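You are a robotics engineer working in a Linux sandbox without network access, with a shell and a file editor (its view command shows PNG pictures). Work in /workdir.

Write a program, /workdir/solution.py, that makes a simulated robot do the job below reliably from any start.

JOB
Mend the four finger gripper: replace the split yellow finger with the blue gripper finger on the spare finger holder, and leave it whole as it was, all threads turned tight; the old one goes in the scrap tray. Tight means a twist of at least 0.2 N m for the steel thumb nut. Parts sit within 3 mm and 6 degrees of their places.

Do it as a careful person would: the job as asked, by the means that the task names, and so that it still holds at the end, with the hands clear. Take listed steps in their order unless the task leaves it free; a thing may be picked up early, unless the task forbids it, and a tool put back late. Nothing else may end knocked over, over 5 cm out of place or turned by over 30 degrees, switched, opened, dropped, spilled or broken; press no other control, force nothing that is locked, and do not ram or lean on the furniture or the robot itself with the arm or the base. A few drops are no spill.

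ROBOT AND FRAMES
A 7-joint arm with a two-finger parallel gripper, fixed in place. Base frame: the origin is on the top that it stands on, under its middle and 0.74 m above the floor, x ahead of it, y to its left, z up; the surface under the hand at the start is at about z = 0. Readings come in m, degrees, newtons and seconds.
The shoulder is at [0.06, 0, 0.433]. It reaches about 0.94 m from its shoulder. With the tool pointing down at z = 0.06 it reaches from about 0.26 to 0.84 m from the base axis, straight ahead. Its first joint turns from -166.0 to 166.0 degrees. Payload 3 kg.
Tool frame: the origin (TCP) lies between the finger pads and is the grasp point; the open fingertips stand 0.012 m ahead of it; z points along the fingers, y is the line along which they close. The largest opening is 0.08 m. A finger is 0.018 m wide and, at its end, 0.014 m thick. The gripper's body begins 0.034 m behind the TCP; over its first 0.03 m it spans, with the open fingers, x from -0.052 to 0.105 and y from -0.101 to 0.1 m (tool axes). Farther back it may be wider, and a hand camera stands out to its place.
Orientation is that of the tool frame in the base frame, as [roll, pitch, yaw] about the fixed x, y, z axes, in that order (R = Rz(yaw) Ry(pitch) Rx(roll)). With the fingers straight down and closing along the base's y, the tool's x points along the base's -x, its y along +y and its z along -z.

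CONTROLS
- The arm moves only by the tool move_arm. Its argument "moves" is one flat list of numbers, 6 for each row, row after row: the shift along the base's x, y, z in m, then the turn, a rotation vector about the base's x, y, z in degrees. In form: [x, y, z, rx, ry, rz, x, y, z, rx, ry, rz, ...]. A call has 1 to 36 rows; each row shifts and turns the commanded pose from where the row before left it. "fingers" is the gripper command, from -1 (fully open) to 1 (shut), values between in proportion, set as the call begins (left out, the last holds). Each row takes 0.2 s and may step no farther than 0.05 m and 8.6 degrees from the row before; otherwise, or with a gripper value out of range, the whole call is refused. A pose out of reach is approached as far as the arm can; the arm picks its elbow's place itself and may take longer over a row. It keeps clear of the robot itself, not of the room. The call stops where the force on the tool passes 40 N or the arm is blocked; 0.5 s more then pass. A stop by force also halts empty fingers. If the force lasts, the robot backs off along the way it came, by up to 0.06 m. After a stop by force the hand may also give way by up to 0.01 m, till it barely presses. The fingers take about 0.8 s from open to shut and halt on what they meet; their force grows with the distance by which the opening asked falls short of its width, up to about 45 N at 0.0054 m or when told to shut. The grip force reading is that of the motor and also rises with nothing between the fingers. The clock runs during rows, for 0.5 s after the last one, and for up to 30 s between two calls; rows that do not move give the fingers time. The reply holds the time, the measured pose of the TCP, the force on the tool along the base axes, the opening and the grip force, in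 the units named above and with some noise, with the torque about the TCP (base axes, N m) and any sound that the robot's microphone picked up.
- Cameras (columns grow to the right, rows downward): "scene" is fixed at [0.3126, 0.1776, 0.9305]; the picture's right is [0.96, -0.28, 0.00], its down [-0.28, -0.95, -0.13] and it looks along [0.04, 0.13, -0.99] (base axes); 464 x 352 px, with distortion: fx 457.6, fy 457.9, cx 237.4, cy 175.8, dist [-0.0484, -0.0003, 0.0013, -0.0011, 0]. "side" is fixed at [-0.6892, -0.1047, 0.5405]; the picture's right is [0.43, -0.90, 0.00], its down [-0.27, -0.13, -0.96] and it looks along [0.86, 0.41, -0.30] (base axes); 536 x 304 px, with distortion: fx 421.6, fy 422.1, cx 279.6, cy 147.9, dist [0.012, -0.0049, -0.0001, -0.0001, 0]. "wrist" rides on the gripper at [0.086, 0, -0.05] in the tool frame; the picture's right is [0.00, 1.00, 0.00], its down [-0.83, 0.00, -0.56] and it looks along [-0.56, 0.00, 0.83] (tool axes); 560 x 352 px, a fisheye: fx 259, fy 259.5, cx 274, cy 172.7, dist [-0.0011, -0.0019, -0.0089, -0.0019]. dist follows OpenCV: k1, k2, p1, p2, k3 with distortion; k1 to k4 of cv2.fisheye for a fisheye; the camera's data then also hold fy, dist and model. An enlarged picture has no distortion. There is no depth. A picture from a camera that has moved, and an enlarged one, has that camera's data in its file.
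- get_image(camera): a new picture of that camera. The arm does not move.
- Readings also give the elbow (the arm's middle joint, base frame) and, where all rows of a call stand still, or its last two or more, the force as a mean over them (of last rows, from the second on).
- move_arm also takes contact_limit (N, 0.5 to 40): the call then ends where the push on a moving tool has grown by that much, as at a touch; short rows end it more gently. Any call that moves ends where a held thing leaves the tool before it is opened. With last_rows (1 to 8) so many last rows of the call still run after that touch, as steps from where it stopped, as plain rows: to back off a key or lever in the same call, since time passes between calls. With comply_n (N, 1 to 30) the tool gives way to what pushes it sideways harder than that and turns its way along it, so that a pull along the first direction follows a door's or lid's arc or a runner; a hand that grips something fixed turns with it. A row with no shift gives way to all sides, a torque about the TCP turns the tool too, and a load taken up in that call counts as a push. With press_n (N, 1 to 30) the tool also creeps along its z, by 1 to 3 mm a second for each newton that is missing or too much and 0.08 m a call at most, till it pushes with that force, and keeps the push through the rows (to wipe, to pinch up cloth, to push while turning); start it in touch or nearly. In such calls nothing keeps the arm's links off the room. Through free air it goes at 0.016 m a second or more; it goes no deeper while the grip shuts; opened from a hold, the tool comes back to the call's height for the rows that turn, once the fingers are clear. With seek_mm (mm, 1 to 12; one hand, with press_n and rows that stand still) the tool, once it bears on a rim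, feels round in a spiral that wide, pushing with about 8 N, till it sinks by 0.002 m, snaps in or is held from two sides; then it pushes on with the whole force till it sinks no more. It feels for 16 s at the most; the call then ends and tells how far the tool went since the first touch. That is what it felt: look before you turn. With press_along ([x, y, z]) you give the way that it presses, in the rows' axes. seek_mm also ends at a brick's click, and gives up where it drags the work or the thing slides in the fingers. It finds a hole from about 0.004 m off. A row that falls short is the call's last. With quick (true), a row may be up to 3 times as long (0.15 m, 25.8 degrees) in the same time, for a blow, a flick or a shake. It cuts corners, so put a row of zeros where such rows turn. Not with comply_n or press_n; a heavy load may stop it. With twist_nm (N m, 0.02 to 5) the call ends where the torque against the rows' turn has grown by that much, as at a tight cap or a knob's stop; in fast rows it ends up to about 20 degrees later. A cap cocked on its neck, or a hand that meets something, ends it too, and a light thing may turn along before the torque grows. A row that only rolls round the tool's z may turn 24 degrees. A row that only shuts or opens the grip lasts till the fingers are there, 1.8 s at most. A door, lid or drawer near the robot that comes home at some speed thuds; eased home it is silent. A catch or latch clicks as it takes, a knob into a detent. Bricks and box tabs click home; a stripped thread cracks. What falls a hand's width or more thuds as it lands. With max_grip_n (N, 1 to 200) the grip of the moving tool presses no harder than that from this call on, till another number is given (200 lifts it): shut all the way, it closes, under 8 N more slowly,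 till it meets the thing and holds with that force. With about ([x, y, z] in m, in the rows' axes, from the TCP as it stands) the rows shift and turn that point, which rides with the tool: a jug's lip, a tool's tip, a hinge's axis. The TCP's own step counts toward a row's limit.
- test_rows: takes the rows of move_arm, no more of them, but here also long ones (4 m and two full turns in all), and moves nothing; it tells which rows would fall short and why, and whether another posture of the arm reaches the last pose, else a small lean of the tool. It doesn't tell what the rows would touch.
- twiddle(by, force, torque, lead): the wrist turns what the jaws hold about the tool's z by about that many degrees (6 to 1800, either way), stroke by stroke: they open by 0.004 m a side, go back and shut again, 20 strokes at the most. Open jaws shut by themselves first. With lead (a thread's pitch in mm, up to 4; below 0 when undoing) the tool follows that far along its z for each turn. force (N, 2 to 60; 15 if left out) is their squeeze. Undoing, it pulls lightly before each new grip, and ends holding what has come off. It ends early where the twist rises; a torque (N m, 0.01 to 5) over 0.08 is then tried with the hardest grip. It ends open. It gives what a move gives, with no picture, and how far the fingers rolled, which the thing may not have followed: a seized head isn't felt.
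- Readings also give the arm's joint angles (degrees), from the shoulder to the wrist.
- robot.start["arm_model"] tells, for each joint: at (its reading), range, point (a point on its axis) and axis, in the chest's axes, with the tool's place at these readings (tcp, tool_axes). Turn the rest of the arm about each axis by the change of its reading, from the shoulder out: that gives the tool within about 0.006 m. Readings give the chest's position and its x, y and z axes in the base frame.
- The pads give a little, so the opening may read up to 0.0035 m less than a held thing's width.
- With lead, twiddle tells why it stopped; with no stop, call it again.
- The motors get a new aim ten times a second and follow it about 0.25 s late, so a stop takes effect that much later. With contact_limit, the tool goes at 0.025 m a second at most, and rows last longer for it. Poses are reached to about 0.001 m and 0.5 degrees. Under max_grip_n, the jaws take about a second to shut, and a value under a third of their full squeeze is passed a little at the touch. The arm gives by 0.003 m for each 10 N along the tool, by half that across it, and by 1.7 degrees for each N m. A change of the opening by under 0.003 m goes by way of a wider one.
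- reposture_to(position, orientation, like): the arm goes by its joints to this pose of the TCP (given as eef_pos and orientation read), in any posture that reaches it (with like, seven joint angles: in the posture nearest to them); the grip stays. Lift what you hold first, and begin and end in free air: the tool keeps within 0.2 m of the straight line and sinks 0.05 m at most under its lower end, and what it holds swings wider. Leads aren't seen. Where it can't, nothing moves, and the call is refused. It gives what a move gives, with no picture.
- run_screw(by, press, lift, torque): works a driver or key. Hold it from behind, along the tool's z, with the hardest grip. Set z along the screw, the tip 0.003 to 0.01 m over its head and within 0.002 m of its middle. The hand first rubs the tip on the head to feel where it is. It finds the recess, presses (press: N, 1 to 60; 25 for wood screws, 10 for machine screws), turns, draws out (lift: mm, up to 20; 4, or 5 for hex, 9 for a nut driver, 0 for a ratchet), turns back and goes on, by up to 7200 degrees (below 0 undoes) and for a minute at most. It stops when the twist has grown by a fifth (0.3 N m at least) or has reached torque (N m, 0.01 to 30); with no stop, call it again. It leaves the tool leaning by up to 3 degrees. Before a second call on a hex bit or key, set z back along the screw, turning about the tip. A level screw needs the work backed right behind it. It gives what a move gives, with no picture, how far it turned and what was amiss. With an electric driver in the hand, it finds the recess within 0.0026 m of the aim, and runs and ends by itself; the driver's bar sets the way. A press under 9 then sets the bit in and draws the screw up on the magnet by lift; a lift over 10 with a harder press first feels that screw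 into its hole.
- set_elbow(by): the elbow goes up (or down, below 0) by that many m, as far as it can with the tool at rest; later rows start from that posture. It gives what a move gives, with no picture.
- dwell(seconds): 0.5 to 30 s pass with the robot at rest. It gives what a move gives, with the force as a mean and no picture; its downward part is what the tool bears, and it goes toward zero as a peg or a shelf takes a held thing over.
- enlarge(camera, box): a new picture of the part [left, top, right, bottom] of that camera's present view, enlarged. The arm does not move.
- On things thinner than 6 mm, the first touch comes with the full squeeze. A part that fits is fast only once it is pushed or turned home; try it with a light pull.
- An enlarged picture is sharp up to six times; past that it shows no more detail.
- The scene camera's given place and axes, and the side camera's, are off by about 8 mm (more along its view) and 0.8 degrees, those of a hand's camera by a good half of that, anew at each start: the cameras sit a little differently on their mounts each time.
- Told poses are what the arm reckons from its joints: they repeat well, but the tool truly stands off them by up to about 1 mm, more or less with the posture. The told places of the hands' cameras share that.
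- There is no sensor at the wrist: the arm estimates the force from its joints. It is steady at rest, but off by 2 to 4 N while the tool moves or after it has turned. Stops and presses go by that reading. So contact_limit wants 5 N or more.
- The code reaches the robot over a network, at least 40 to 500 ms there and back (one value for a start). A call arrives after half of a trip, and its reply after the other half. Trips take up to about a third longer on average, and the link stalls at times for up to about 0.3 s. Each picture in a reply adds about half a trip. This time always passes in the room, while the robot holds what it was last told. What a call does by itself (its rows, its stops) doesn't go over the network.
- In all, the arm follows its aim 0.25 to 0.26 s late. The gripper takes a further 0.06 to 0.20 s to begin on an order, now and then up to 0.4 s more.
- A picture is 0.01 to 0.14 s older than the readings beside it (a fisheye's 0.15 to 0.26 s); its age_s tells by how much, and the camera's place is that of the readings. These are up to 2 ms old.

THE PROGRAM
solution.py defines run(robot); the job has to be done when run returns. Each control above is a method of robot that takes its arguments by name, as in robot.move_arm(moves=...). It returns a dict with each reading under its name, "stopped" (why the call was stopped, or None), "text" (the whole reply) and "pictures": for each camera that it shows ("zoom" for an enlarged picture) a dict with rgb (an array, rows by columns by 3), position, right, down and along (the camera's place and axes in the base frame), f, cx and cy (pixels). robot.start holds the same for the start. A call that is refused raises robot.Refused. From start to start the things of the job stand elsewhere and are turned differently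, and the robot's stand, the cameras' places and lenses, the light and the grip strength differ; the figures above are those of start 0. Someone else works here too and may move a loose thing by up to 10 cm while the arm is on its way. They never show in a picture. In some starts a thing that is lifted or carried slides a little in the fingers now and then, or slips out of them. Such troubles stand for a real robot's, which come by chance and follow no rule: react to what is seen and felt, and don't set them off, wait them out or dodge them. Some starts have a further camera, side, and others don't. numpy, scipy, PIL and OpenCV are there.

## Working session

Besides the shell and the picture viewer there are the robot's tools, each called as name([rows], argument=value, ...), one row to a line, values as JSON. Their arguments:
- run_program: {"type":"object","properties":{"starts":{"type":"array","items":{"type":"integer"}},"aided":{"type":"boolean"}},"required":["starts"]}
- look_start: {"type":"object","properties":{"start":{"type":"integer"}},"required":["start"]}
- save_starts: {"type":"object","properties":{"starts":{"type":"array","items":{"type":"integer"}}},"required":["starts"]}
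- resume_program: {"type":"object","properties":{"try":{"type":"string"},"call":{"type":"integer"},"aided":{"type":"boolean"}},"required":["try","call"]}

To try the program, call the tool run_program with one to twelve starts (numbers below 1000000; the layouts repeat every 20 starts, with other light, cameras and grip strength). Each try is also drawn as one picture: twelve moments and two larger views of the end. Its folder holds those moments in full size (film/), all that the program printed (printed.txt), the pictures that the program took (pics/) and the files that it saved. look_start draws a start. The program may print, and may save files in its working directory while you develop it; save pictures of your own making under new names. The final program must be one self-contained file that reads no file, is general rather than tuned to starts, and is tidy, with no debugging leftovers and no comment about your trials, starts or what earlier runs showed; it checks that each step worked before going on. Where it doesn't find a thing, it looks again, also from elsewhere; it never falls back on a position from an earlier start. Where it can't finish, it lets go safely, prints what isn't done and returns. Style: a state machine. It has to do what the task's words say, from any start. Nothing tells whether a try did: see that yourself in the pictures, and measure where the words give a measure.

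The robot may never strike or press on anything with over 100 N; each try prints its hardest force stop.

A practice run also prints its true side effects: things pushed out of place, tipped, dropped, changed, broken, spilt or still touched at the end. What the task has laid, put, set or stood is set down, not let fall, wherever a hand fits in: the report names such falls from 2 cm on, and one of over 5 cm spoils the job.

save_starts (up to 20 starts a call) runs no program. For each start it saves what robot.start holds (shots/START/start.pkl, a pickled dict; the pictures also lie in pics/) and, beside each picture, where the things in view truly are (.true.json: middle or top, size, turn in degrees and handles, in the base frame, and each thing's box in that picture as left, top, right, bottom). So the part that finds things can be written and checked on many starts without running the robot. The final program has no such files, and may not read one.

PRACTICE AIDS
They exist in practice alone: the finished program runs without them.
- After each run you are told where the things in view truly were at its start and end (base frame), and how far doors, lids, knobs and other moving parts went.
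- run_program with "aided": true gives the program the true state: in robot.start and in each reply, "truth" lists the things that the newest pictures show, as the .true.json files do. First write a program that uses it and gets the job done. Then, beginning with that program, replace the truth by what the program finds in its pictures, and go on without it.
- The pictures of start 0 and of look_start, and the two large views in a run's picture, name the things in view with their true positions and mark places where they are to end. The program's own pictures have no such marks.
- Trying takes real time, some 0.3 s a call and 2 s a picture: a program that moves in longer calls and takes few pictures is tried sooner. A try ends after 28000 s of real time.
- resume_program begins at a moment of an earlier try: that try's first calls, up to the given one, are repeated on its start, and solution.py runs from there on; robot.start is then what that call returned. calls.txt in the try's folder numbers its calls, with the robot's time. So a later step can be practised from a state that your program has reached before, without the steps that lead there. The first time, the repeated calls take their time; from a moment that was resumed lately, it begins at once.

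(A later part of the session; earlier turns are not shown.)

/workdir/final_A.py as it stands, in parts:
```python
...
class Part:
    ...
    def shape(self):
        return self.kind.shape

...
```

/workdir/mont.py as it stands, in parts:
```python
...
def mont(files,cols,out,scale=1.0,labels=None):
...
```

run_program(starts=[540,541,542,543,544,545,546,547,548,549,550,559])

```text
start 540: the program ran to its end; ended at 1789 s after 962 calls; force stops 0; side effects: none; picture: runs/055_start540/film.png
truly, at the start (base frame, m): blue gripper finger middle [0.262, 0.318, 0.115], turned 135.0 degrees; blue gripper finger middle [0.244, 0.136, 0.049], turned -9.0 degrees; blue gripper finger middle [0.297, 0.283, 0.115], turned -45.0 degrees; blue gripper finger middle [0.269, 0.255, 0.115], turned -45.0 degrees; retainer plate middle [0.265, 0.286, 0.076], turned -135.0 degrees; red spacer middle [0.217, 0.238, 0.085], turned -135.0 degrees; steel thumb nut middle [0.313, 0.334, 0.097], turned -135.0 degrees; steel thumb nut middle [0.217, 0.238, 0.097], turned -135.0 degrees; split yellow finger middle [0.233, 0.29, 0.115], turned 135.0 degrees; mend scrap top [0.393, 0.389, 0.004], turned 142.0 degrees
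truly, at the end (base frame, m): blue gripper finger middle [0.262, 0.318, 0.115], turned 135.0 degrees; blue gripper finger middle [0.233, 0.29, 0.115], turned 134.0 degrees; blue gripper finger middle [0.297, 0.283, 0.115], turned -45.0 degrees; blue gripper finger middle [0.269, 0.254, 0.115], turned -45.0 degrees; retainer plate middle [0.266, 0.286, 0.076], turned -135.0 degrees; red spacer middle [0.217, 0.238, 0.085], turned 161.0 degrees; steel thumb nut middle [0.313, 0.334, 0.097], turned -177.0 degrees; steel thumb nut middle [0.217, 0.238, 0.097], turned 177.0 degrees; split yellow finger middle [0.393, 0.389, 0.053], turned 136.0 degrees; mend scrap top [0.393, 0.389, 0.004], turned 142.0 degrees; scrap tray middle [0.393, 0.389, 0.015], turned 142.0 degrees; gripper leaflet middle [0.464, 0.142, 0.133], turned -138.0 degrees; stock carton middle [0.689, 0.286, 0.035], turned -138.0 degrees; stock carton middle [0.733, 0.33, 0.025], turned -133.0 degrees
Done: the spare finger is in, both nuts are tight and the split finger is in the scrap tray.

start 541: the program ran to its end; ended at 1808 s after 990 calls; force stops 0; side effects: none; picture: runs/055_start541/film.png
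truly, at the start (base frame, m): blue gripper finger middle [0.332, 0.247, 0.115], turned 135.0 degrees; blue gripper finger middle [0.207, 0.304, 0.049], turned 178.0 degrees; blue gripper finger middle [0.368, 0.212, 0.115], turned -45.0 degrees; blue gripper finger middle [0.339, 0.184, 0.115], turned -45.0 degrees; retainer plate middle [0.336, 0.216, 0.076], turned -135.0 degrees; red spacer middle [0.288, 0.168, 0.085], turned -135.0 degrees; steel thumb nut middle [0.384, 0.264, 0.097], turned -135.0 degrees; steel thumb nut middle [0.288, 0.168, 0.097], turned -135.0 degrees; split yellow finger middle [0.304, 0.219, 0.115], turned 135.0 degrees; mend scrap top [0.555, 0.407, 0.004], turned -135.0 degrees; gripper leaflet middle [0.481, 0.005, 0.133], turned -134.0 degrees
truly, at the end (base frame, m): blue gripper finger middle [0.333, 0.247, 0.115], turned 135.0 degrees; blue gripper finger middle [0.305, 0.219, 0.115], turned 135.0 degrees; blue gripper finger middle [0.368, 0.212, 0.115], turned -45.0 degrees; blue gripper finger middle [0.34, 0.184, 0.115], turned -45.0 degrees; retainer plate middle [0.336, 0.215, 0.076], turned -135.0 degrees; red spacer middle [0.384, 0.263, 0.085], turned -136.0 degrees; red spacer middle [0.288, 0.167, 0.085], turned -136.0 degrees; steel thumb nut middle [0.384, 0.264, 0.097], turned 156.0 degrees; steel thumb nut middle [0.288, 0.168, 0.097], turned -124.0 degrees; split yellow finger middle [0.555, 0.408, 0.053], turned 135.0 degrees; mend scrap top [0.555, 0.407, 0.004], turned -135.0 degrees; scrap tray middle [0.555, 0.407, 0.015], turned -135.0 degrees; stock carton middle [0.76, 0.216, 0.035], turned -138.0 degrees; stock carton middle [0.804, 0.26, 0.025], turned -133.0 degrees; stock carton middle [0.848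, 0.303, 0.03], turned -135.0 degrees; gripper leaflet middle [0.481, 0.005, 0.133], turned -134.0 degrees
carry: the arm fell short of its aim
Done: the spare finger is in, both nuts are tight and the split finger is in the scrap tray.

start 542: the program ran to its end; ended at 1802 s after 961 calls; force stops 0; side effects: none; picture: runs/055_start542/film.png
truly, at the start (base frame, m): blue gripper finger middle [0.403, 0.318, 0.115], turned 135.0 degrees; blue gripper finger middle [0.193, 0.271, 0.049], turned -39.0 degrees; blue gripper finger middle [0.438, 0.283, 0.115], turned -45.0 degrees; blue gripper finger middle [0.41, 0.255, 0.115], turned -45.0 degrees; retainer plate middle [0.407, 0.286, 0.076], turned -135.0 degrees; red spacer middle [0.455, 0.334, 0.085], turned -135.0 degrees; red spacer middle [0.359, 0.238, 0.085], turned -135.0 degrees; steel thumb nut middle [0.455, 0.334, 0.097], turned -135.0 degrees; steel thumb nut middle [0.359, 0.238, 0.097], turned -135.0 degrees; split yellow finger middle [0.375, 0.29, 0.115], turned 135.0 degrees; mend scrap top [0.626, 0.477, 0.004], turned -135.0 degrees; gripper leaflet middle [0.566, 0.142, 0.133], turned -143.0 degrees; scrap tray middle [0.626, 0.477, 0.015], turned -135.0 degrees; spare finger holder middle [0.166, 0.187, 0.007], turned -135.0 degrees
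truly, at the end (base frame, m): blue gripper finger middle [0.403, 0.318, 0.115], turned 135.0 degrees; blue gripper finger middle [0.375, 0.289, 0.115], turned 135.0 degrees; blue gripper finger middle [0.439, 0.283, 0.115], turned -45.0 degrees; blue gripper finger middle [0.411, 0.254, 0.115], turned -45.0 degrees; retainer plate middle [0.407, 0.286, 0.076], turned -135.0 degrees; red spacer middle [0.455, 0.334, 0.085], turned -163.0 degrees; red spacer middle [0.359, 0.238, 0.085], turned -136.0 degrees; steel thumb nut middle [0.455, 0.334, 0.097], turned 174.0 degrees; steel thumb nut middle [0.359, 0.238, 0.097], turned 137.0 degrees; split yellow finger middle [0.626, 0.478, 0.053], turned 135.0 degrees; mend scrap top [0.626, 0.478, 0.004], turned -135.0 degrees; scrap tray middle [0.626, 0.478, 0.015], turned -135.0 degrees; gripper leaflet middle [0.566, 0.142, 0.133], turned -143.0 degrees; stock carton middle [0.831, 0.286, 0.035], turned -138.0 degrees; stock carton middle [0.875, 0.33, 0.025], turned -133.0 degrees; stock carton middle [0.919, 0.374, 0.03], turned -135.0 degrees
Done: the spare finger is in, both nuts are tight and the split finger is in the scrap tray.

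start 543: the program ran to its end; ended at 2169 s after 1580 calls; force stops 0; side effects: none; picture: runs/055_start543/film.png
truly, at the start (base frame, m): blue gripper finger middle [0.332, 0.247, 0.115], turned 135.0 degrees; blue gripper finger middle [0.342, 0.106, 0.049], turned 106.0 degrees; blue gripper finger middle [0.368, 0.212, 0.115], turned -45.0 degrees; blue gripper finger middle [0.339, 0.184, 0.115], turned -45.0 degrees; retainer plate middle [0.336, 0.216, 0.076], turned -135.0 degrees; red spacer middle [0.384, 0.264, 0.085], turned -135.0 degrees; red spacer middle [0.288, 0.168, 0.085], turned -135.0 degrees; steel thumb nut middle [0.384, 0.264, 0.097], turned -135.0 degrees; steel thumb nut middle [0.288, 0.168, 0.097], turned -135.0 degrees; split yellow finger middle [0.304, 0.219, 0.115], turned 135.0 degrees; mend scrap top [0.555, 0.407, 0.004], turned -135.0 degrees; scrap tray middle [0.555, 0.407, 0.015], turned -135.0 degrees; gripper leaflet middle [0.527, 0.063, 0.133], turned -134.0 degrees
truly, at the end (base frame, m): blue gripper finger middle [0.332, 0.248, 0.115], turned 135.0 degrees; blue gripper finger middle [0.304, 0.22, 0.115], turned 135.0 degrees; blue gripper finger middle [0.368, 0.213, 0.115], turned -45.0 degrees; blue gripper finger middle [0.339, 0.184, 0.115], turned -45.0 degrees; retainer plate middle [0.336, 0.215, 0.076], turned -135.0 degrees; red spacer middle [0.384, 0.263, 0.085], turned -158.0 degrees; red spacer middle [0.288, 0.167, 0.085], turned -135.0 degrees; steel thumb nut middle [0.463, 0.315, 0.008], turned -115.0 degrees; steel thumb nut middle [0.449, 0.469, 0.008], turned -119.0 degrees; split yellow finger middle [0.555, 0.404, 0.053], turned 105.0 degrees; mend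 scrap top [0.555, 0.407, 0.004], turned -135.0 degrees; gripper leaflet middle [0.527, 0.063, 0.133], turned -134.0 degrees; spare finger holder middle [0.095, 0.117, 0.007], turned -135.0 degrees
set_down: the part slipped out of the jaws
insert: the spare blue finger does not go in
insert: the spare blue finger does not go in
reach: the arm has no way to get there
reach: the arm has no way to get there
reach: the arm has no way to get there
reach: the arm has no way to get there
reach: the arm has no way to get there
reach: the arm has no way to get there
reach: the arm has no way to get there
reach: the arm has no way to get there
reach: the arm has no way to get there
reach: the arm has no way to get there
reach: the arm has no way to get there
reach: the arm has no way to get there
reach: the arm has no way to get there
reach: the arm has no way to get there
reach: the arm has no way to get there
reach: the arm has no way to get there
reach: the arm has no way to get there
reach: the arm has no way to get there
reach: the arm has no way to get there
reach: the arm has no way to get there
reach: the arm has no way to get there
reach: the arm has no way to get there
Not done: near spacer, near thumb nut, far thumb nut

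start 544: the program ran to its end; ended at 1936 s after 986 calls; force stops 0; side effects: none; picture: runs/055_start544/film.png
truly, at the start (base frame, m): blue gripper finger middle [0.332, 0.247, 0.115], turned 135.0 degrees; blue gripper finger middle [0.335, 0.348, 0.049], turned 76.0 degrees; blue gripper finger middle [0.368, 0.212, 0.115], turned -45.0 degrees; blue gripper finger middle [0.339, 0.184, 0.115], turned -45.0 degrees; retainer plate middle [0.336, 0.216, 0.076], turned -135.0 degrees; red spacer middle [0.384, 0.264, 0.085], turned -135.0 degrees; red spacer middle [0.288, 0.168, 0.085], turned -135.0 degrees; steel thumb nut middle [0.384, 0.264, 0.097], turned -135.0 degrees; steel thumb nut middle [0.288, 0.168, 0.097], turned -135.0 degrees; split yellow finger middle [0.304, 0.219, 0.115], turned 135.0 degrees; mend scrap top [0.555, 0.407, 0.004], turned -135.0 degrees; gripper leaflet middle [0.483, 0.043, 0.133], turned -132.0 degrees; stock carton middle [0.336, -0.209, 0.03], turned -134.0 degrees; stock carton middle [0.292, -0.252, 0.035], turned -136.0 degrees; stock carton middle [0.248, -0.296, 0.025], turned -138.0 degrees
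truly, at the end (base frame, m): blue gripper finger middle [0.333, 0.247, 0.115], turned 135.0 degrees; blue gripper finger middle [0.304, 0.219, 0.115], turned 135.0 degrees; blue gripper finger middle [0.368, 0.212, 0.115], turned -45.0 degrees; blue gripper finger middle [0.34, 0.184, 0.115], turned -45.0 degrees; retainer plate middle [0.336, 0.215, 0.076], turned -135.0 degrees; red spacer middle [0.385, 0.263, 0.085], turned -136.0 degrees; red spacer middle [0.288, 0.167, 0.085], turned -136.0 degrees; steel thumb nut middle [0.384, 0.264, 0.097], turned -153.0 degrees; steel thumb nut middle [0.288, 0.168, 0.097], turned 142.0 degrees; split yellow finger middle [0.556, 0.407, 0.053], turned 135.0 degrees; mend scrap top [0.556, 0.407, 0.004], turned -135.0 degrees; spare finger holder middle [0.095, 0.117, 0.007], turned -135.0 degrees; gripper leaflet middle [0.483, 0.043, 0.133], turned -132.0 degrees; scrap tray middle [0.556, 0.407, 0.015], turned -135.0 degrees
Done: the spare finger is in, both nuts are tight and the split finger is in the scrap tray.

start 545: the program ran to its end; ended at 2121 s after 975 calls; force stops 0; side effects: none; picture: runs/055_start545/film.png
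truly, at the start (base frame, m): blue gripper finger middle [0.297, 0.354, 0.115], turned 135.0 degrees; blue gripper finger middle [0.197, 0.221, 0.049], turned -48.0 degrees; blue gripper finger middle [0.332, 0.318, 0.115], turned -45.0 degrees; blue gripper finger middle [0.304, 0.29, 0.115], turned -45.0 degrees; retainer plate middle [0.301, 0.322, 0.076], turned -135.0 degrees; red spacer middle [0.349, 0.37, 0.085], turned -135.0 degrees; red spacer middle [0.252, 0.274, 0.085], turned -135.0 degrees; steel thumb nut middle [0.349, 0.37, 0.097], turned -135.0 degrees; steel thumb nut middle [0.252, 0.274, 0.097], turned -135.0 degrees; split yellow finger middle [0.269, 0.325, 0.115], turned 135.0 degrees; mend scrap top [0.52, 0.513, 0.004], turned -135.0 degrees; spare finger holder middle [0.06, 0.223, 0.007], turned -135.0 degrees
truly, at the end (base frame, m): blue gripper finger middle [0.297, 0.354, 0.115], turned 135.0 degrees; blue gripper finger middle [0.269, 0.325, 0.115], turned 135.0 degrees; blue gripper finger middle [0.332, 0.318, 0.115], turned -45.0 degrees; blue gripper finger middle [0.304, 0.29, 0.115], turned -45.0 degrees; retainer plate middle [0.3, 0.321, 0.076], turned -135.0 degrees; red spacer middle [0.349, 0.369, 0.085], turned -106.0 degrees; red spacer middle [0.253, 0.273, 0.085], turned -112.0 degrees; steel thumb nut middle [0.349, 0.37, 0.097], turned 178.0 degrees; steel thumb nut middle [0.252, 0.274, 0.097], turned 133.0 degrees; split yellow finger middle [0.521, 0.512, 0.053], turned 136.0 degrees; mend scrap top [0.52, 0.513, 0.004], turned -135.0 degrees; scrap tray middle [0.52, 0.513, 0.015], turned -135.0 degrees; stock carton middle [0.725, 0.322, 0.035], turned -138.0 degrees; stock carton middle [0.769, 0.366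, 0.025], turned -133.0 degrees; stock carton middle [0.812, 0.409, 0.03], turned -135.0 degrees; stock carton middle [0.856, 0.453, 0.035], turned -137.0 degrees
set_down: the part slipped out of the jaws
Done: the spare finger is in, both nuts are tight and the split finger is in the scrap tray.

start 546: the program ran to its end; ended at 1772 s after 994 calls; force stops 0; side effects: none; picture: runs/055_start546/film.png
truly, at the start (base frame, m): blue gripper finger middle [0.332, 0.318, 0.115], turned 135.0 degrees; blue gripper finger middle [0.143, 0.3, 0.049], turned -67.0 degrees; blue gripper finger middle [0.368, 0.283, 0.115], turned -45.0 degrees; blue gripper finger middle [0.339, 0.255, 0.115], turned -45.0 degrees; retainer plate middle [0.336, 0.286, 0.076], turned -135.0 degrees; red spacer middle [0.384, 0.334, 0.085], turned -135.0 degrees; red spacer middle [0.288, 0.238, 0.085], turned -135.0 degrees; steel thumb nut middle [0.384, 0.334, 0.097], turned -135.0 degrees; steel thumb nut middle [0.288, 0.238, 0.097], turned -135.0 degrees; split yellow finger middle [0.304, 0.29, 0.115], turned 135.0 degrees; mend scrap top [0.416, 0.395, 0.004], turned 152.0 degrees; gripper leaflet middle [0.535, 0.143, 0.133], turned -133.0 degrees; stock carton middle [0.336, -0.138, 0.03], turned -134.0 degrees; stock carton middle [0.292, -0.182, 0.035], turned -136.0 degrees; stock carton middle [0.248, -0.226, 0.025], turned -138.0 degrees
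truly, at the end (base frame, m): blue gripper finger middle [0.332, 0.318, 0.115], turned 135.0 degrees; blue gripper finger middle [0.304, 0.29, 0.115], turned 134.0 degrees; blue gripper finger middle [0.368, 0.283, 0.115], turned -45.0 degrees; blue gripper finger middle [0.34, 0.254, 0.115], turned -45.0 degrees; retainer plate middle [0.336, 0.286, 0.076], turned -135.0 degrees; red spacer middle [0.385, 0.334, 0.085], turned -135.0 degrees; red spacer middle [0.288, 0.238, 0.085], turned -137.0 degrees; steel thumb nut middle [0.384, 0.334, 0.097], turned -44.0 degrees; steel thumb nut middle [0.288, 0.238, 0.097], turned -144.0 degrees; split yellow finger middle [0.417, 0.393, 0.053], turned 106.0 degrees; mend scrap top [0.416, 0.395, 0.004], turned 152.0 degrees; scrap tray middle [0.416, 0.395, 0.015], turned 152.0 degrees; gripper leaflet middle [0.535, 0.143, 0.133], turned -133.0 degrees
Done: the spare finger is in, both nuts are tight and the split finger is in the scrap tray.

start 547: the program ran to its end; ended at 1848 s after 967 calls; force stops 0; side effects: none; picture: runs/055_start547/film.png
truly, at the start (base frame, m): blue gripper finger middle [0.368, 0.283, 0.115], turned 135.0 degrees; blue gripper finger middle [0.222, 0.254, 0.049], turned -160.0 degrees; blue gripper finger middle [0.403, 0.247, 0.115], turned -45.0 degrees; blue gripper finger middle [0.375, 0.219, 0.115], turned -45.0 degrees; retainer plate middle [0.371, 0.251, 0.076], turned -135.0 degrees; red spacer middle [0.323, 0.203, 0.085], turned -135.0 degrees; steel thumb nut middle [0.419, 0.299, 0.097], turned -135.0 degrees; steel thumb nut middle [0.323, 0.203, 0.097], turned -135.0 degrees; split yellow finger middle [0.339, 0.255, 0.115], turned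 135.0 degrees; mend scrap top [0.482, 0.371, 0.004], turned -4.0 degrees; gripper leaflet middle [0.547, 0.096, 0.133], turned -134.0 degrees; stock carton middle [0.371, -0.173, 0.03], turned -134.0 degrees; stock carton middle [0.327, -0.217, 0.035], turned -136.0 degrees; stock carton middle [0.284, -0.261, 0.025], turned -138.0 degrees; stock carton middle [0.24, -0.305, 0.03], turned -133.0 degrees
truly, at the end (base frame, m): blue gripper finger middle [0.368, 0.283, 0.115], turned 135.0 degrees; blue gripper finger middle [0.339, 0.254, 0.115], turned 135.0 degrees; blue gripper finger middle [0.403, 0.247, 0.115], turned -45.0 degrees; blue gripper finger middle [0.375, 0.219, 0.115], turned -45.0 degrees; retainer plate middle [0.371, 0.251, 0.076], turned -135.0 degrees; red spacer middle [0.323, 0.203, 0.085], turned 160.0 degrees; steel thumb nut middle [0.419, 0.299, 0.097], turned -148.0 degrees; steel thumb nut middle [0.323, 0.203, 0.097], turned -162.0 degrees; split yellow finger middle [0.483, 0.369, 0.053], turned 136.0 degrees; mend scrap top [0.482, 0.371, 0.004], turned -4.0 degrees; scrap tray middle [0.482, 0.371, 0.015], turned -4.0 degrees; gripper leaflet middle [0.547, 0.096, 0.133], turned -134.0 degrees; stock carton middle [0.795, 0.251, 0.035], turned -138.0 degrees
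Done: the spare finger is in, both nuts are tight and the split finger is in the scrap tray.

start 548: the program ran to its end; ended at 1842 s after 946 calls; force stops 0; side effects: none; picture: runs/055_start548/film.png
truly, at the start (base frame, m): blue gripper finger middle [0.368, 0.354, 0.115], turned 135.0 degrees; blue gripper finger middle [0.523, 0.401, 0.049], turned 12.0 degrees; blue gripper finger middle [0.403, 0.318, 0.115], turned -45.0 degrees; blue gripper finger middle [0.375, 0.29, 0.115], turned -45.0 degrees; retainer plate middle [0.371, 0.322, 0.076], turned -135.0 degrees; red spacer middle [0.323, 0.274, 0.085], turned -135.0 degrees; steel thumb nut middle [0.419, 0.37, 0.097], turned -135.0 degrees; steel thumb nut middle [0.323, 0.274, 0.097], turned -135.0 degrees; split yellow finger middle [0.339, 0.325, 0.115], turned 135.0 degrees; mend scrap top [0.59, 0.513, 0.004], turned -135.0 degrees; spare finger holder middle [0.131, 0.223, 0.007], turned -135.0 degrees
truly, at the end (base frame, m): blue gripper finger middle [0.368, 0.354, 0.115], turned 135.0 degrees; blue gripper finger middle [0.34, 0.325, 0.115], turned 134.0 degrees; blue gripper finger middle [0.403, 0.318, 0.115], turned -45.0 degrees; blue gripper finger middle [0.375, 0.29, 0.115], turned -45.0 degrees; retainer plate middle [0.372, 0.321, 0.076], turned -135.0 degrees; red spacer middle [0.42, 0.369, 0.085], turned -111.0 degrees; red spacer middle [0.324, 0.273, 0.085], turned -107.0 degrees; steel thumb nut middle [0.419, 0.37, 0.097], turned -41.0 degrees; steel thumb nut middle [0.323, 0.274, 0.097], turned -39.0 degrees; split yellow finger middle [0.591, 0.513, 0.053], turned 135.0 degrees; mend scrap top [0.591, 0.513, 0.004], turned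 -135.0 degrees; scrap tray middle [0.591, 0.513, 0.015], turned -135.0 degrees; stock carton middle [0.795, 0.322, 0.035], turned -138.0 degrees; stock carton middle [0.839, 0.366, 0.025], turned -133.0 degrees; stock carton middle [0.883, 0.409, 0.03], turned -135.0 degrees; stock carton middle [0.927, 0.453, 0.035], turned -137.0 degrees
set_down: the part slipped out of the jaws
Done: the spare finger is in, both nuts are tight and the split finger is in the scrap tray.

start 549: the program ran to its end; ended at 1866 s after 901 calls; force stops 0; side effects: none; picture: runs/055_start549/film.png
truly, at the start (base frame, m): blue gripper finger middle [0.332, 0.389, 0.115], turned 135.0 degrees; blue gripper finger middle [0.17, 0.305, 0.049], turned 74.0 degrees; blue gripper finger middle [0.368, 0.354, 0.115], turned -45.0 degrees; blue gripper finger middle [0.339, 0.325, 0.115], turned -45.0 degrees; retainer plate middle [0.336, 0.357, 0.076], turned -135.0 degrees; red spacer middle [0.384, 0.405, 0.085], turned -135.0 degrees; red spacer middle [0.288, 0.309, 0.085], turned -135.0 degrees; steel thumb nut middle [0.384, 0.405, 0.097], turned -135.0 degrees; steel thumb nut middle [0.288, 0.309, 0.097], turned -135.0 degrees; split yellow finger middle [0.304, 0.361, 0.115], turned 135.0 degrees; mend scrap top [0.455, 0.47, 0.004], turned -7.0 degrees; gripper leaflet middle [0.51, 0.186, 0.133], turned -135.0 degrees; stock carton middle [0.336, -0.067, 0.03], turned -134.0 degrees; stock carton middle [0.292, -0.111, 0.035], turned -136.0 degrees
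truly, at the end (base frame, m): blue gripper finger middle [0.333, 0.389, 0.115], turned 135.0 degrees; blue gripper finger middle [0.304, 0.361, 0.115], turned 136.0 degrees; blue gripper finger middle [0.368, 0.353, 0.115], turned -45.0 degrees; blue gripper finger middle [0.34, 0.325, 0.115], turned -45.0 degrees; retainer plate middle [0.336, 0.357, 0.076], turned -135.0 degrees; red spacer middle [0.385, 0.405, 0.085], turned -136.0 degrees; red spacer middle [0.288, 0.309, 0.085], turned -164.0 degrees; steel thumb nut middle [0.384, 0.405, 0.097], turned -12.0 degrees; steel thumb nut middle [0.288, 0.309, 0.097], turned 143.0 degrees; split yellow finger middle [0.457, 0.468, 0.053], turned 135.0 degrees; mend scrap top [0.456, 0.47, 0.004], turned -7.0 degrees; scrap tray middle [0.456, 0.47, 0.015], turned -7.0 degrees; gripper leaflet middle [0.51, 0.186, 0.133], turned -135.0 degrees; stock carton middle [0.76, 0.357, 0.035], turned -138.0 degrees
Done: the spare finger is in, both nuts are tight and the split finger is in the scrap tray.

start 550: the program ran to its end; ended at 2454 s after 1171 calls; force stops 0; side effects: none; picture: runs/055_start550/film.png
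truly, at the start (base frame, m): blue gripper finger middle [0.332, 0.318, 0.115], turned 135.0 degrees; blue gripper finger middle [0.077, 0.275, 0.049], turned -93.0 degrees; blue gripper finger middle [0.368, 0.283, 0.115], turned -45.0 degrees; blue gripper finger middle [0.339, 0.255, 0.115], turned -45.0 degrees; retainer plate middle [0.336, 0.286, 0.076], turned -135.0 degrees; red spacer middle [0.384, 0.334, 0.085], turned -135.0 degrees; red spacer middle [0.288, 0.238, 0.085], turned -135.0 degrees; steel thumb nut middle [0.384, 0.334, 0.097], turned -135.0 degrees; steel thumb nut middle [0.288, 0.238, 0.097], turned -135.0 degrees; split yellow finger middle [0.304, 0.29, 0.115], turned 135.0 degrees; mend scrap top [0.477, 0.361, 0.004], turned 147.0 degrees; gripper leaflet middle [0.522, 0.127, 0.133], turned -135.0 degrees; scrap tray middle [0.477, 0.361, 0.015], turned 147.0 degrees; stock carton middle [0.336, -0.138, 0.03], turned -134.0 degrees; stock carton middle [0.76, 0.286, 0.035], turned -138.0 degrees; stock carton middle [0.292, -0.182, 0.035], turned -136.0 degrees
truly, at the end (base frame, m): blue gripper finger middle [0.332, 0.318, 0.115], turned 135.0 degrees; blue gripper finger middle [0.304, 0.289, 0.115], turned 135.0 degrees; blue gripper finger middle [0.368, 0.283, 0.115], turned -45.0 degrees; blue gripper finger middle [0.34, 0.255, 0.115], turned -45.0 degrees; retainer plate middle [0.337, 0.286, 0.076], turned -135.0 degrees; red spacer middle [0.384, 0.334, 0.085], turned -135.0 degrees; red spacer middle [0.289, 0.238, 0.085], turned -152.0 degrees; steel thumb nut middle [0.447, 0.511, 0.013], turned -130.0 degrees; steel thumb nut middle [0.288, 0.238, 0.097], turned 135.0 degrees; split yellow finger middle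 [0.479, 0.359, 0.053], turned 135.0 degrees; mend scrap top [0.477, 0.361, 0.004], turned 147.0 degrees; scrap tray middle [0.477, 0.361, 0.015], turned 147.0 degrees; gripper leaflet middle [0.522, 0.127, 0.133], turned -135.0 degrees; stock carton middle [0.76, 0.286, 0.035], turned -138.0 degrees; stock carton middle [0.804, 0.33, 0.025], turned -133.0 degrees
carry: the part slipped out of the jaws
carry: the part slipped out of the jaws
Not done: far thumb nut

start 559: the program ran to its end; ended at 1820 s after 900 calls; force stops 0; side effects: none; picture: runs/055_start559/film.png
truly, at the start (base frame, m): blue gripper finger middle [0.368, 0.354, 0.115], turned 135.0 degrees; blue gripper finger middle [0.306, 0.153, 0.049], turned -153.0 degrees; blue gripper finger middle [0.403, 0.318, 0.115], turned -45.0 degrees; blue gripper finger middle [0.375, 0.29, 0.115], turned -45.0 degrees; retainer plate middle [0.371, 0.322, 0.076], turned -135.0 degrees; red spacer middle [0.419, 0.37, 0.085], turned -135.0 degrees; red spacer middle [0.323, 0.274, 0.085], turned -135.0 degrees; steel thumb nut middle [0.419, 0.37, 0.097], turned -135.0 degrees; steel thumb nut middle [0.323, 0.274, 0.097], turned -135.0 degrees; split yellow finger middle [0.339, 0.325, 0.115], turned 135.0 degrees; mend scrap top [0.489, 0.436, 0.004], turned -39.0 degrees; spare finger holder middle [0.131, 0.223, 0.007], turned -135.0 degrees
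truly, at the end (base frame, m): blue gripper finger middle [0.368, 0.354, 0.115], turned 135.0 degrees; blue gripper finger middle [0.34, 0.325, 0.115], turned 135.0 degrees; blue gripper finger middle [0.403, 0.318, 0.115], turned -45.0 degrees; blue gripper finger middle [0.375, 0.29, 0.115], turned -45.0 degrees; retainer plate middle [0.372, 0.321, 0.076], turned -135.0 degrees; red spacer middle [0.42, 0.369, 0.085], turned 163.0 degrees; red spacer middle [0.324, 0.273, 0.085], turned -137.0 degrees; steel thumb nut middle [0.419, 0.37, 0.097], turned -163.0 degrees; steel thumb nut middle [0.323, 0.274, 0.097], turned -169.0 degrees; split yellow finger middle [0.491, 0.434, 0.053], turned 136.0 degrees; mend scrap top [0.49, 0.436, 0.004], turned -39.0 degrees; scrap tray middle [0.49, 0.436, 0.015], turned -39.0 degrees; gripper leaflet middle [0.526, 0.158, 0.133], turned -130.0 degrees; stock carton middle [0.795, 0.322, 0.035], turned -138.0 degrees
Done: the spare finger is in, both nuts are tight and the split finger is in the scrap tray.
```

```bash
cd /workdir && ls runs/055_start543 runs/055_start550 && ls runs/055_start543/pics | tail -30 && wc -l runs/055_start5{43,50}/calls.txt && sed -n '1,6p' runs/055_start543/calls.txt | cut -c1-250; tail -60 runs/055_start543/calls.txt | cut -c1-200
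```

```text
runs/055_start543:
calls.txt
film
film.png
pics
printed.txt
solution.py

runs/055_start550:
calls.txt
film
film.png
pics
printed.txt
solution.py
940_wrist.json
940_wrist.png
943_wrist.json
943_wrist.png
946_wrist.json
946_wrist.png
949_wrist.json
949_wrist.png
953_wrist.json
953_wrist.png
957_wrist.json
957_wrist.png
961_wrist.json
961_wrist.png
966_wrist.json
966_wrist.png
971_wrist.json
971_wrist.png
975_wrist.json
975_wrist.png
980_wrist.json
980_wrist.png
985_wrist.json
985_wrist.png
989_wrist.json
989_wrist.png
993_wrist.json
993_wrist.png
998_wrist.json
998_wrist.png
 1580 runs/055_start543/calls.txt
 1171 runs/055_start550/calls.txt
 2751 total
1 5.7 s move_arm
2 6.8 s dwell
3 7.0 s get_image
4 11.8 s move_arm
5 12.9 s dwell
6 13.0 s get_image
1521 2103.0 s move_arm
1522 2104.0 s move_arm
1523 2105.4 s move_arm
1524 2106.5 s move_arm
1525 2107.9 s move_arm
1526 2109.3 s move_arm
1527 2110.8 s move_arm
1528 2112.1 s move_arm
1529 2113.3 s move_arm
1530 2114.3 s move_arm
1531 2116.0 s move_arm
1532 2117.3 s move_arm
1533 2118.4 s move_arm
1534 2120.6 s move_arm
1535 2121.8 s move_arm
1536 2122.9 s dwell
1537 2123.0 s enlarge
1538 2124.1 s move_arm
1539 2127.5 s move_arm
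1540 2128.3 s move_arm
1541 2129.6 s move_arm
1542 2130.4 s move_arm
1543 2131.6 s move_arm
1544 2132.5 s move_arm
1545 2133.7 s move_arm
1546 2134.6 s move_arm
1547 2135.8 s move_arm
1548 2136.6 s move_arm
1549 2137.8 s move_arm
1550 2138.7 s move_arm
1551 2139.9 s move_arm
1552 2140.8 s move_arm
1553 2142.0 s move_arm
1554 2142.8 s move_arm
1555 2144.0 s move_arm
1556 2144.9 s move_arm
1557 2146.2 s move_arm
1558 2147.0 s move_arm
1559 2148.2 s move_arm
1560 2149.1 s move_arm
1561 2150.3 s move_arm
1562 2151.2 s move_arm
1563 2152.4 s move_arm
1564 2153.3 s move_arm
1565 2154.5 s move_arm
1566 2155.3 s move_arm
1567 2156.4 s move_arm
1568 2157.2 s move_arm
1569 2158.0 s move_arm
1570 2158.9 s move_arm
1571 2159.9 s move_arm
1572 2160.8 s move_arm
1573 2161.8 s move_arm
1574 2162.8 s move_arm
1575 2163.8 s move_arm
1576 2164.8 s move_arm
1577 2165.8 s move_arm
1578 2166.8 s move_arm
1579 2167.8 s move_arm
1580 2168.8 s move_arm
```

View /workdir/runs/055_start543/film.png

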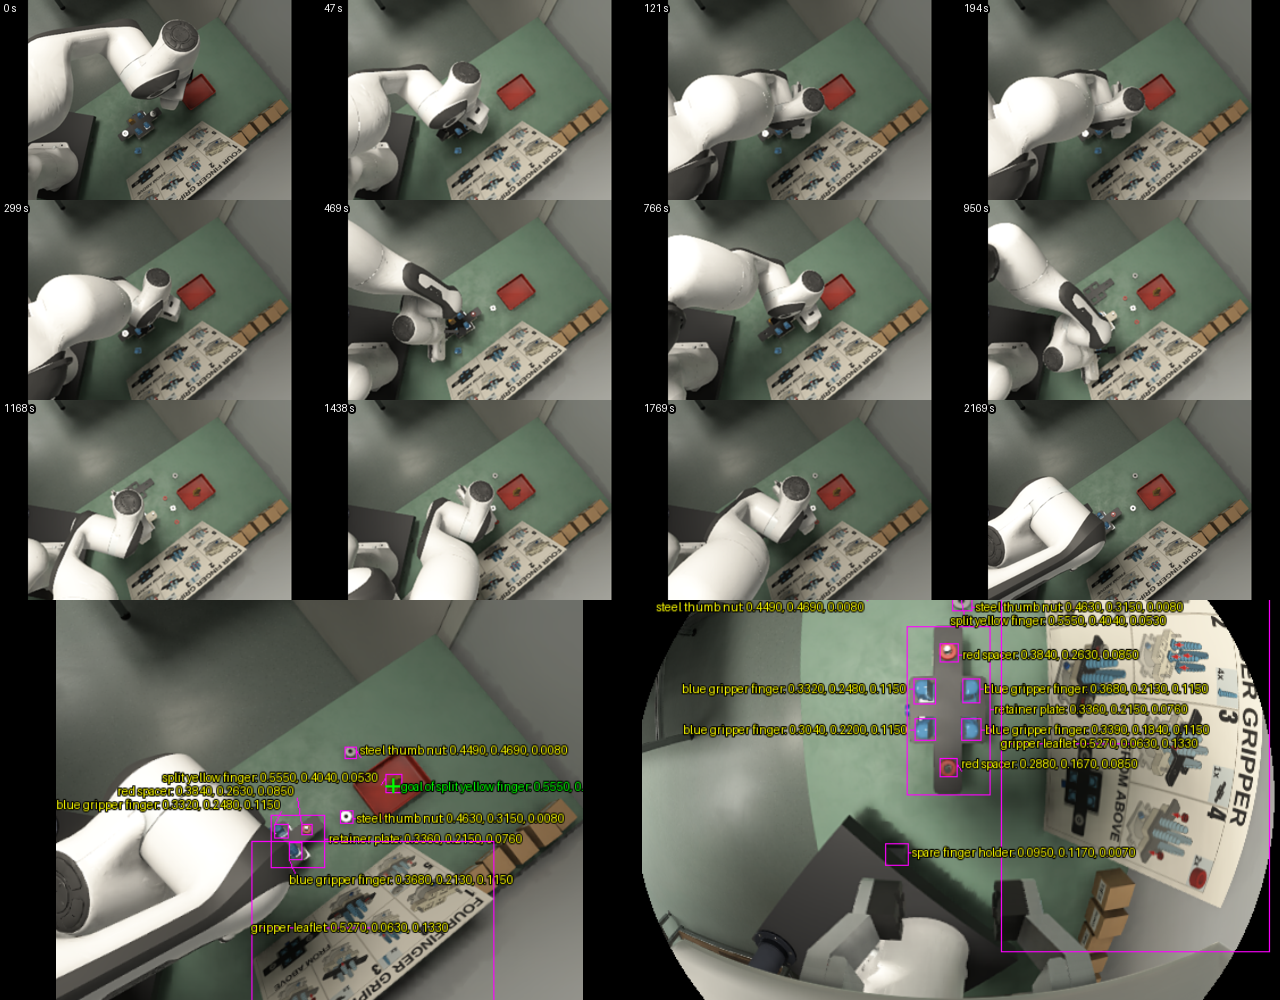

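View /workdir/runs/055_start550/film.png

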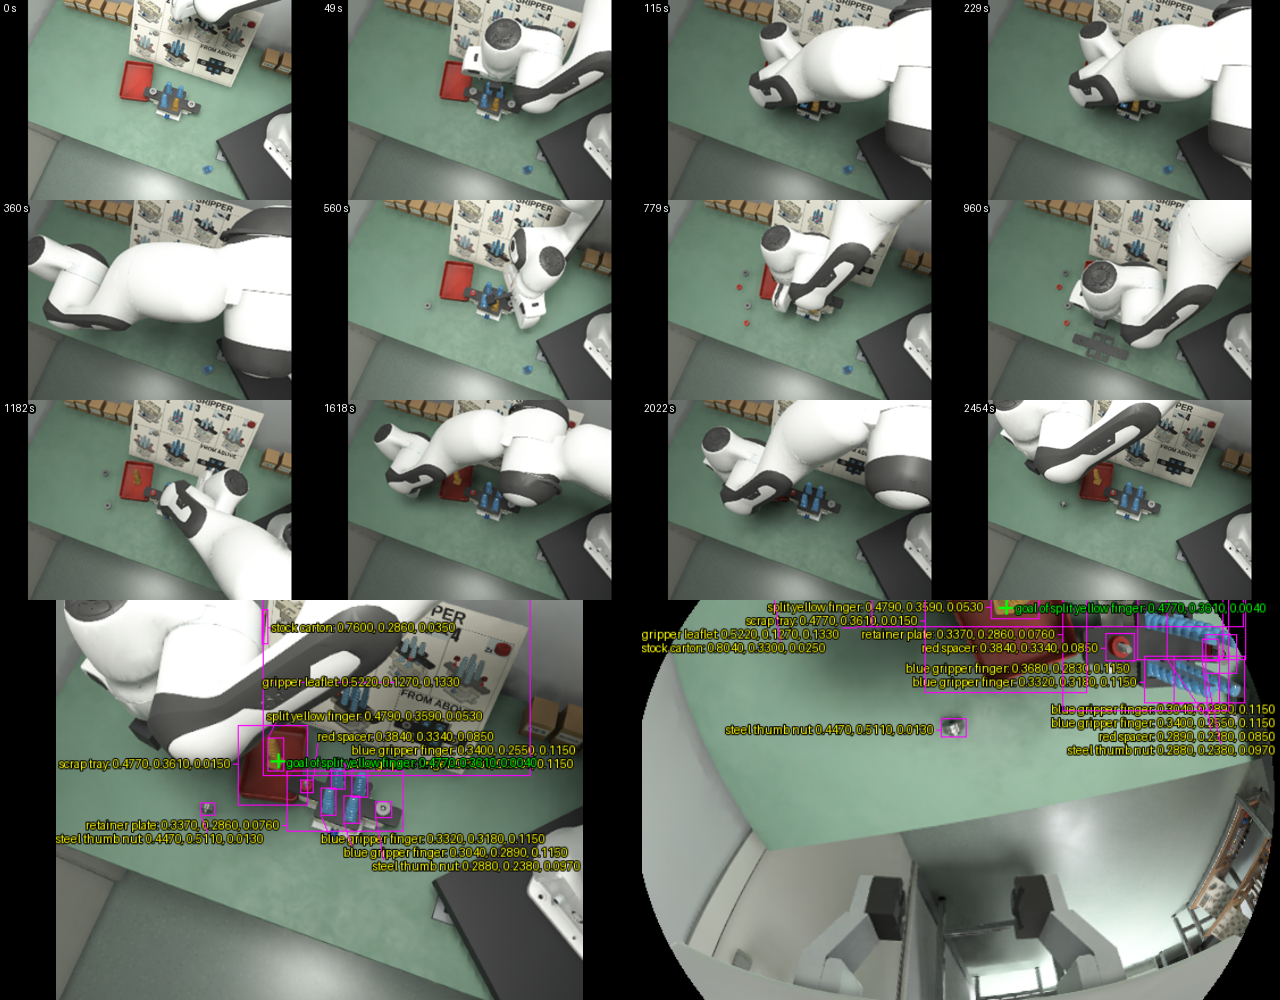

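```bash
cd /workdir && cat mont.py; ls runs/055_start550/pics/*.png | sed 's/.*\///' | sort -n | awk -F_ '$1>760' | tr '\n' ' '; echo; ls runs/055_start543/pics/*.png | sed 's/.*\///' | sort -n | tail -14 | tr '\n' ' '; cat runs/055_start543/pics/1537_*.json; awk '$1>780' runs/055_start550/calls.txt | awk '{printf "%s:%s ", $1, substr($4,1,1)}' | fold -w 200
```

```text
import sys,cv2,numpy as np
def mont(files,cols,out,scale=1.0,labels=None):
    ims=[cv2.imread(f) if isinstance(f,str) else f for f in files]
    ims=[cv2.resize(i,None,fx=scale,fy=scale,interpolation=cv2.INTER_CUBIC if scale>1 else cv2.INTER_AREA) for i in ims]
    h=max(i.shape[0] for i in ims);w=max(i.shape[1] for i in ims)
    rows=(len(ims)+cols-1)//cols
    M=np.zeros((rows*h,cols*w,3),np.uint8)
    for k,i in enumerate(ims):
        r,c=divmod(k,cols);M[r*h:r*h+i.shape[0],c*w:c*w+i.shape[1]]=i
        lab=labels[k] if labels else (files[k][-28:] if isinstance(files[k],str) else str(k))
        cv2.putText(M,lab,(c*w+3,r*h+12),0,0.4,(0,255,255),1)
    cv2.imwrite(out,M)
if __name__=='__main__':
    mont(sys.argv[4:],int(sys.argv[2]),sys.argv[1],float(sys.argv[3]))
761_zoom.png 770_zoom.png 892_zoom.png 896_wrist.png 897_zoom.png 900_zoom.png 911_wrist.png 914_zoom.png 917_zoom.png 921_wrist.png 924_wrist.png 945_wrist.png 946_zoom.png 949_zoom.png 957_wrist.png 958_zoom.png 968_wrist.png 971_zoom.png 974_zoom.png 978_wrist.png 979_zoom.png 982_zoom.png 994_wrist.png 997_zoom.png 1000_zoom.png 1003_wrist.png 1006_wrist.png 1011_wrist.png 1012_zoom.png 1015_zoom.png 1023_wrist.png 1024_zoom.png 1033_wrist.png 1037_zoom.png 1040_zoom.png 1044_wrist.png 1047_wrist.png 1050_zoom.png 1053_zoom.png 1057_wrist.png 1060_wrist.png 1063_zoom.png 1066_zoom.png 1071_wrist.png 1074_wrist.png 1077_zoom.png 1080_zoom.png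 1084_wrist.png 1087_wrist.png 1090_zoom.png 1093_zoom.png 1097_wrist.png 1100_wrist.png 1103_zoom.png 1107_zoom.png 1111_wrist.png 1114_wrist.png 1117_zoom.png 1120_zoom.png 1124_wrist.png 1127_wrist.png 1130_zoom.png 1133_zoom.png 1138_wrist.png 1141_wrist.png 1144_zoom.png 1147_zoom.png 1151_wrist.png 1154_wrist.png 1157_zoom.png 1160_zoom.png 1164_wrist.png 1167_wrist.png 1170_zoom.png 1173_zoom.png 1178_wrist.png 1181_wrist.png 1184_zoom.png 1187_zoom.png 1191_wrist.png 1194_wrist.png 1197_zoom.png 1200_zoom.png 1204_wrist.png 1207_wrist.png 1210_zoom.png 1213_zoom.png 1218_wrist.png 1221_wrist.png 1224_zoom.png 1227_zoom.png 1231_wrist.png 1234_wrist.png 1237_zoom.png 1240_zoom.png 
1514_zoom.png 1517_zoom.png 1525_zoom.png 1542_zoom.png 1546_wrist.png 1547_zoom.png 1551_wrist.png 1554_zoom.png 1557_zoom.png 1575_wrist.png 1576_zoom.png 1579_zoom.png 1587_zoom.png 1605_zoom.png 781:m 782:m 783:m 784:m 785:m 786:m 787:m 788:m 789:m 790:m 791:m 792:m 793:m 794:m 795:m 796:m 797:m 798:m 799:m 800:m 801:m 802:m 803:m 804:m 805:m 806:m 807:m 808:m 809:m 810:m 811:m 812:m 813:m 81
4:m 815:m 816:m 817:m 818:m 819:m 820:m 821:m 822:m 823:m 824:m 825:m 826:m 827:m 828:m 829:d 830:e 831:m 832:m 833:d 834:g 835:e 836:m 837:d 838:e 839:m 840:m 841:m 842:m 843:m 844:m 845:m 846:m 847:
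m 848:d 849:g 850:m 851:d 852:e 853:m 854:d 855:e 856:m 857:d 858:g 859:m 860:d 861:g 862:m 863:r 864:r 865:r 866:r 867:r 868:r 869:r 870:r 871:r 872:r 873:r 874:r 875:r 876:r 877:r 878:r 879:m 880:m 
881:d 882:g 883:e 884:m 885:d 886:e 887:m 888:m 889:m 890:m 891:m 892:m 893:d 894:g 895:e 896:m 897:m 898:m 899:m 900:m 901:m 902:m 903:d 904:g 905:m 906:d 907:e 908:m 909:d 910:e 911:m 912:m 913:d 91
4:g 915:e 916:m 917:d 918:e 919:m 920:m 921:m 922:m 923:m 924:m 925:m 926:m 927:m 928:d 929:g 930:m 931:d 932:e 933:m 934:d 935:e 936:m 937:d 938:g 939:m 940:d 941:g 942:m 943:m 944:m 945:d 946:g 947:
e 948:m 949:d 950:e 951:m 952:m 953:m 954:m 955:m 956:m 957:d 958:g 959:e 960:m 961:m 962:m 963:m 964:m 965:m 966:m 967:d 968:g 969:m 970:d 971:e 972:m 973:d 974:e 975:m 976:m 977:d 978:g 979:m 980:d 
981:g 982:m 983:d 984:e 985:m 986:d 987:e 988:m 989:m 990:d 991:g 992:m 993:d 994:g 995:m 996:d 997:e 998:m 999:d 1000:e 1001:m 1002:m 1003:d 1004:g 1005:m 1006:d 1007:g 1008:m 1009:d 1010:e 1011:m 10
12:d 1013:e 1014:m 1015:m 1016:d 1017:g 1018:m 1019:d 1020:g 1021:m 1022:d 1023:e 1024:m 1025:d 1026:e 1027:m 1028:m 1029:d 1030:g 1031:m 1032:d 1033:g 1034:m 1035:d 1036:e 1037:m 1038:d 1039:e 1040:m
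 1041:m 1042:d 1043:g 1044:m 1045:d 1046:g 1047:m 1048:d 1049:e 1050:m 1051:d 1052:e 1053:m 1054:m 1055:d 1056:g 1057:m 1058:d 1059:g 1060:m 1061:d 1062:e 1063:m 1064:d 1065:e 1066:m 1067:m 1068:d 106
9:g 1070:m 1071:d 1072:g 1073:m 1074:d 1075:e 1076:m 1077:d 1078:e 1079:m 1080:m 1081:d 1082:g 1083:m 1084:d 1085:g 1086:m 1087:d 1088:e 1089:m 1090:d 1091:e 1092:m 1093:m 1094:d 1095:g 1096:m 1097:d 
1098:g 1099:m 1100:d 1101:e 1102:m 1103:d 1104:e 1105:m 1106:m 1107:d 1108:g 1109:m 1110:d 1111:g 1112:m 1113:d 1114:e 1115:m 1116:d 1117:e 1118:m 1119:m 1120:d 1121:g 1122:m 1123:d 1124:g 1125:m 1126
:d 1127:e 1128:m 1129:d 1130:e 1131:m 1132:m 1133:d 1134:g 1135:m 1136:d 1137:g 1138:m 1139:d 1140:e 1141:m 1142:d 1143:e 1144:m 1145:m 1146:d 1147:g 1148:m 1149:d 1150:g 1151:m 1152:d 1153:e 1154:m 1
155:d 1156:e 1157:m 1158:m 1159:d 1160:g 1161:m 1162:d 1163:g 1164:m 1165:d 1166:e 1167:m 1168:d 1169:e 1170:m 1171:m cat: 'runs/055_start543/pics/1537_*.json': No such file or directory
```

```bash
cd /workdir && P=runs/055_start550/pics; python3 - <<'E'
import cv2,numpy as np,glob
from mont import mont
P='runs/055_start550/pics/'
def L(n,crop=False):
    f=glob.glob(P+'%d_*.png'%n)[0]; i=cv2.imread(f); return cv2.resize(i,(int(i.shape[1]*240/i.shape[0]),240),interpolation=cv2.INTER_AREA)
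ns=[914,917,946,949,958,971,974,979,982,997,1000,1012,1015,1024,1037,1040,1050,1053,1237,1240]
mont([L(n) for n in ns],5,'v/a.png',1.0,[str(n) for n in ns])
ns=[1033,1044,1047,1231,1234,1003]
mont([glob.glob(P+'%d_*.png'%n)[0] for n in ns],2,'v/b.png',1.0,[str(n) for n in ns])
P='runs/055_start543/pics/'
ns=[1579,1587,1605]
mont([glob.glob(P+'%d_*.png'%n)[0] for n in ns],3,'v/c.png',1.0,[str(n) for n in ns])
E
cat runs/055_start543/pics/1605_zoom.json; cat dev/ov.py
```

```text
{"position": [0.3365, 0.2149, 0.2289], "right": [0.7047, -0.7095, 0.0049], "down": [-0.6802, -0.6735, 0.2891], "along": [-0.2018, -0.207, -0.9573], "f": 1743.7, "cx": 315.4, "cy": 32.2, "age_s": 0.239}import pickle,glob,sys,time,json
from mont import mont
for f in sorted(glob.glob('src/*.py')): exec(open(f).read())
np.set_printoptions(precision=4,suppress=True,linewidth=200)
L=lambda f:pickle.load(open(f,'rb'))
def truth(s):
    th={}
    for f in sorted(glob.glob(f'shots/{s%20}/pics/*.true.json')):
        for t in json.load(open(f))['things']:
            th[(t['name'],tuple(t.get('centre',t.get('top'))))]=t
    return th
def true_base(s): return yawed(45,[np.array(k[1]) for k in truth(s) if k[0]=='retainer plate'][0]*[1,1,0])
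def draw(v,things,screens=(),k=2,wire=(),crop=None):
    im=cv2.resize(np.ascontiguousarray(v.rgb[...,::-1]),None,fx=k,fy=k,interpolation=cv2.INTER_CUBIC)
    if things:
        P,T=visible_edges(v,things,screens)
        for p in v.project(P): cv2.circle(im,tuple(int(x) for x in np.round(((p+0.5)*k-0.5)*8)),8,(255,0,255),-1,cv2.LINE_AA,3)
    for sh,pl in wire:
        for c in sh.corners:
            h=cv2.convexHull(np.round((v.project(apply(pl,c))+0.5)*k).astype(np.int32)); cv2.polylines(im,[h],True,(0,255,255),1,cv2.LINE_AA)
    if crop:
        c=((v.project(P).min(0)+v.project(P).max(0))/2*k).astype(int); x,y=np.clip(c-crop//2,0,np.maximum(np.array(im.shape[1::-1])-crop,0)); im=im[y:y+crop,x:x+crop]
    return im
def classes(m):
    im=np.zeros(m['table'].shape+(3,),np.uint8)
    for n,c in dict(table=(60,140,60),blue=(255,100,0),red=(0,0,255),yellow=(0,220,255),plain=(140,140,140)).items(): im[m[n]]=c
    return im
def LV(f):
    v=object.__new__(View); v.__dict__.update(L(f)); v.screens=jaws(v.tool,v.opening); return v
def SN(path):
    src=open('dev/shim.py').read(); g=globals(); g['PX']=None
    exec(src[src.index('def restore'):src.index('class Halt')],g)
    j=restore(open(sorted(glob.glob(path+'*.snap'))[-1],'rb').read()); p=j.pilot
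    if not hasattr(p,'wall'): p.wall=j.eyes.base@pose((0,-0.375,0)); p.goal,p.balked=SAME,[]; j.arm.wary=False
    return j
```

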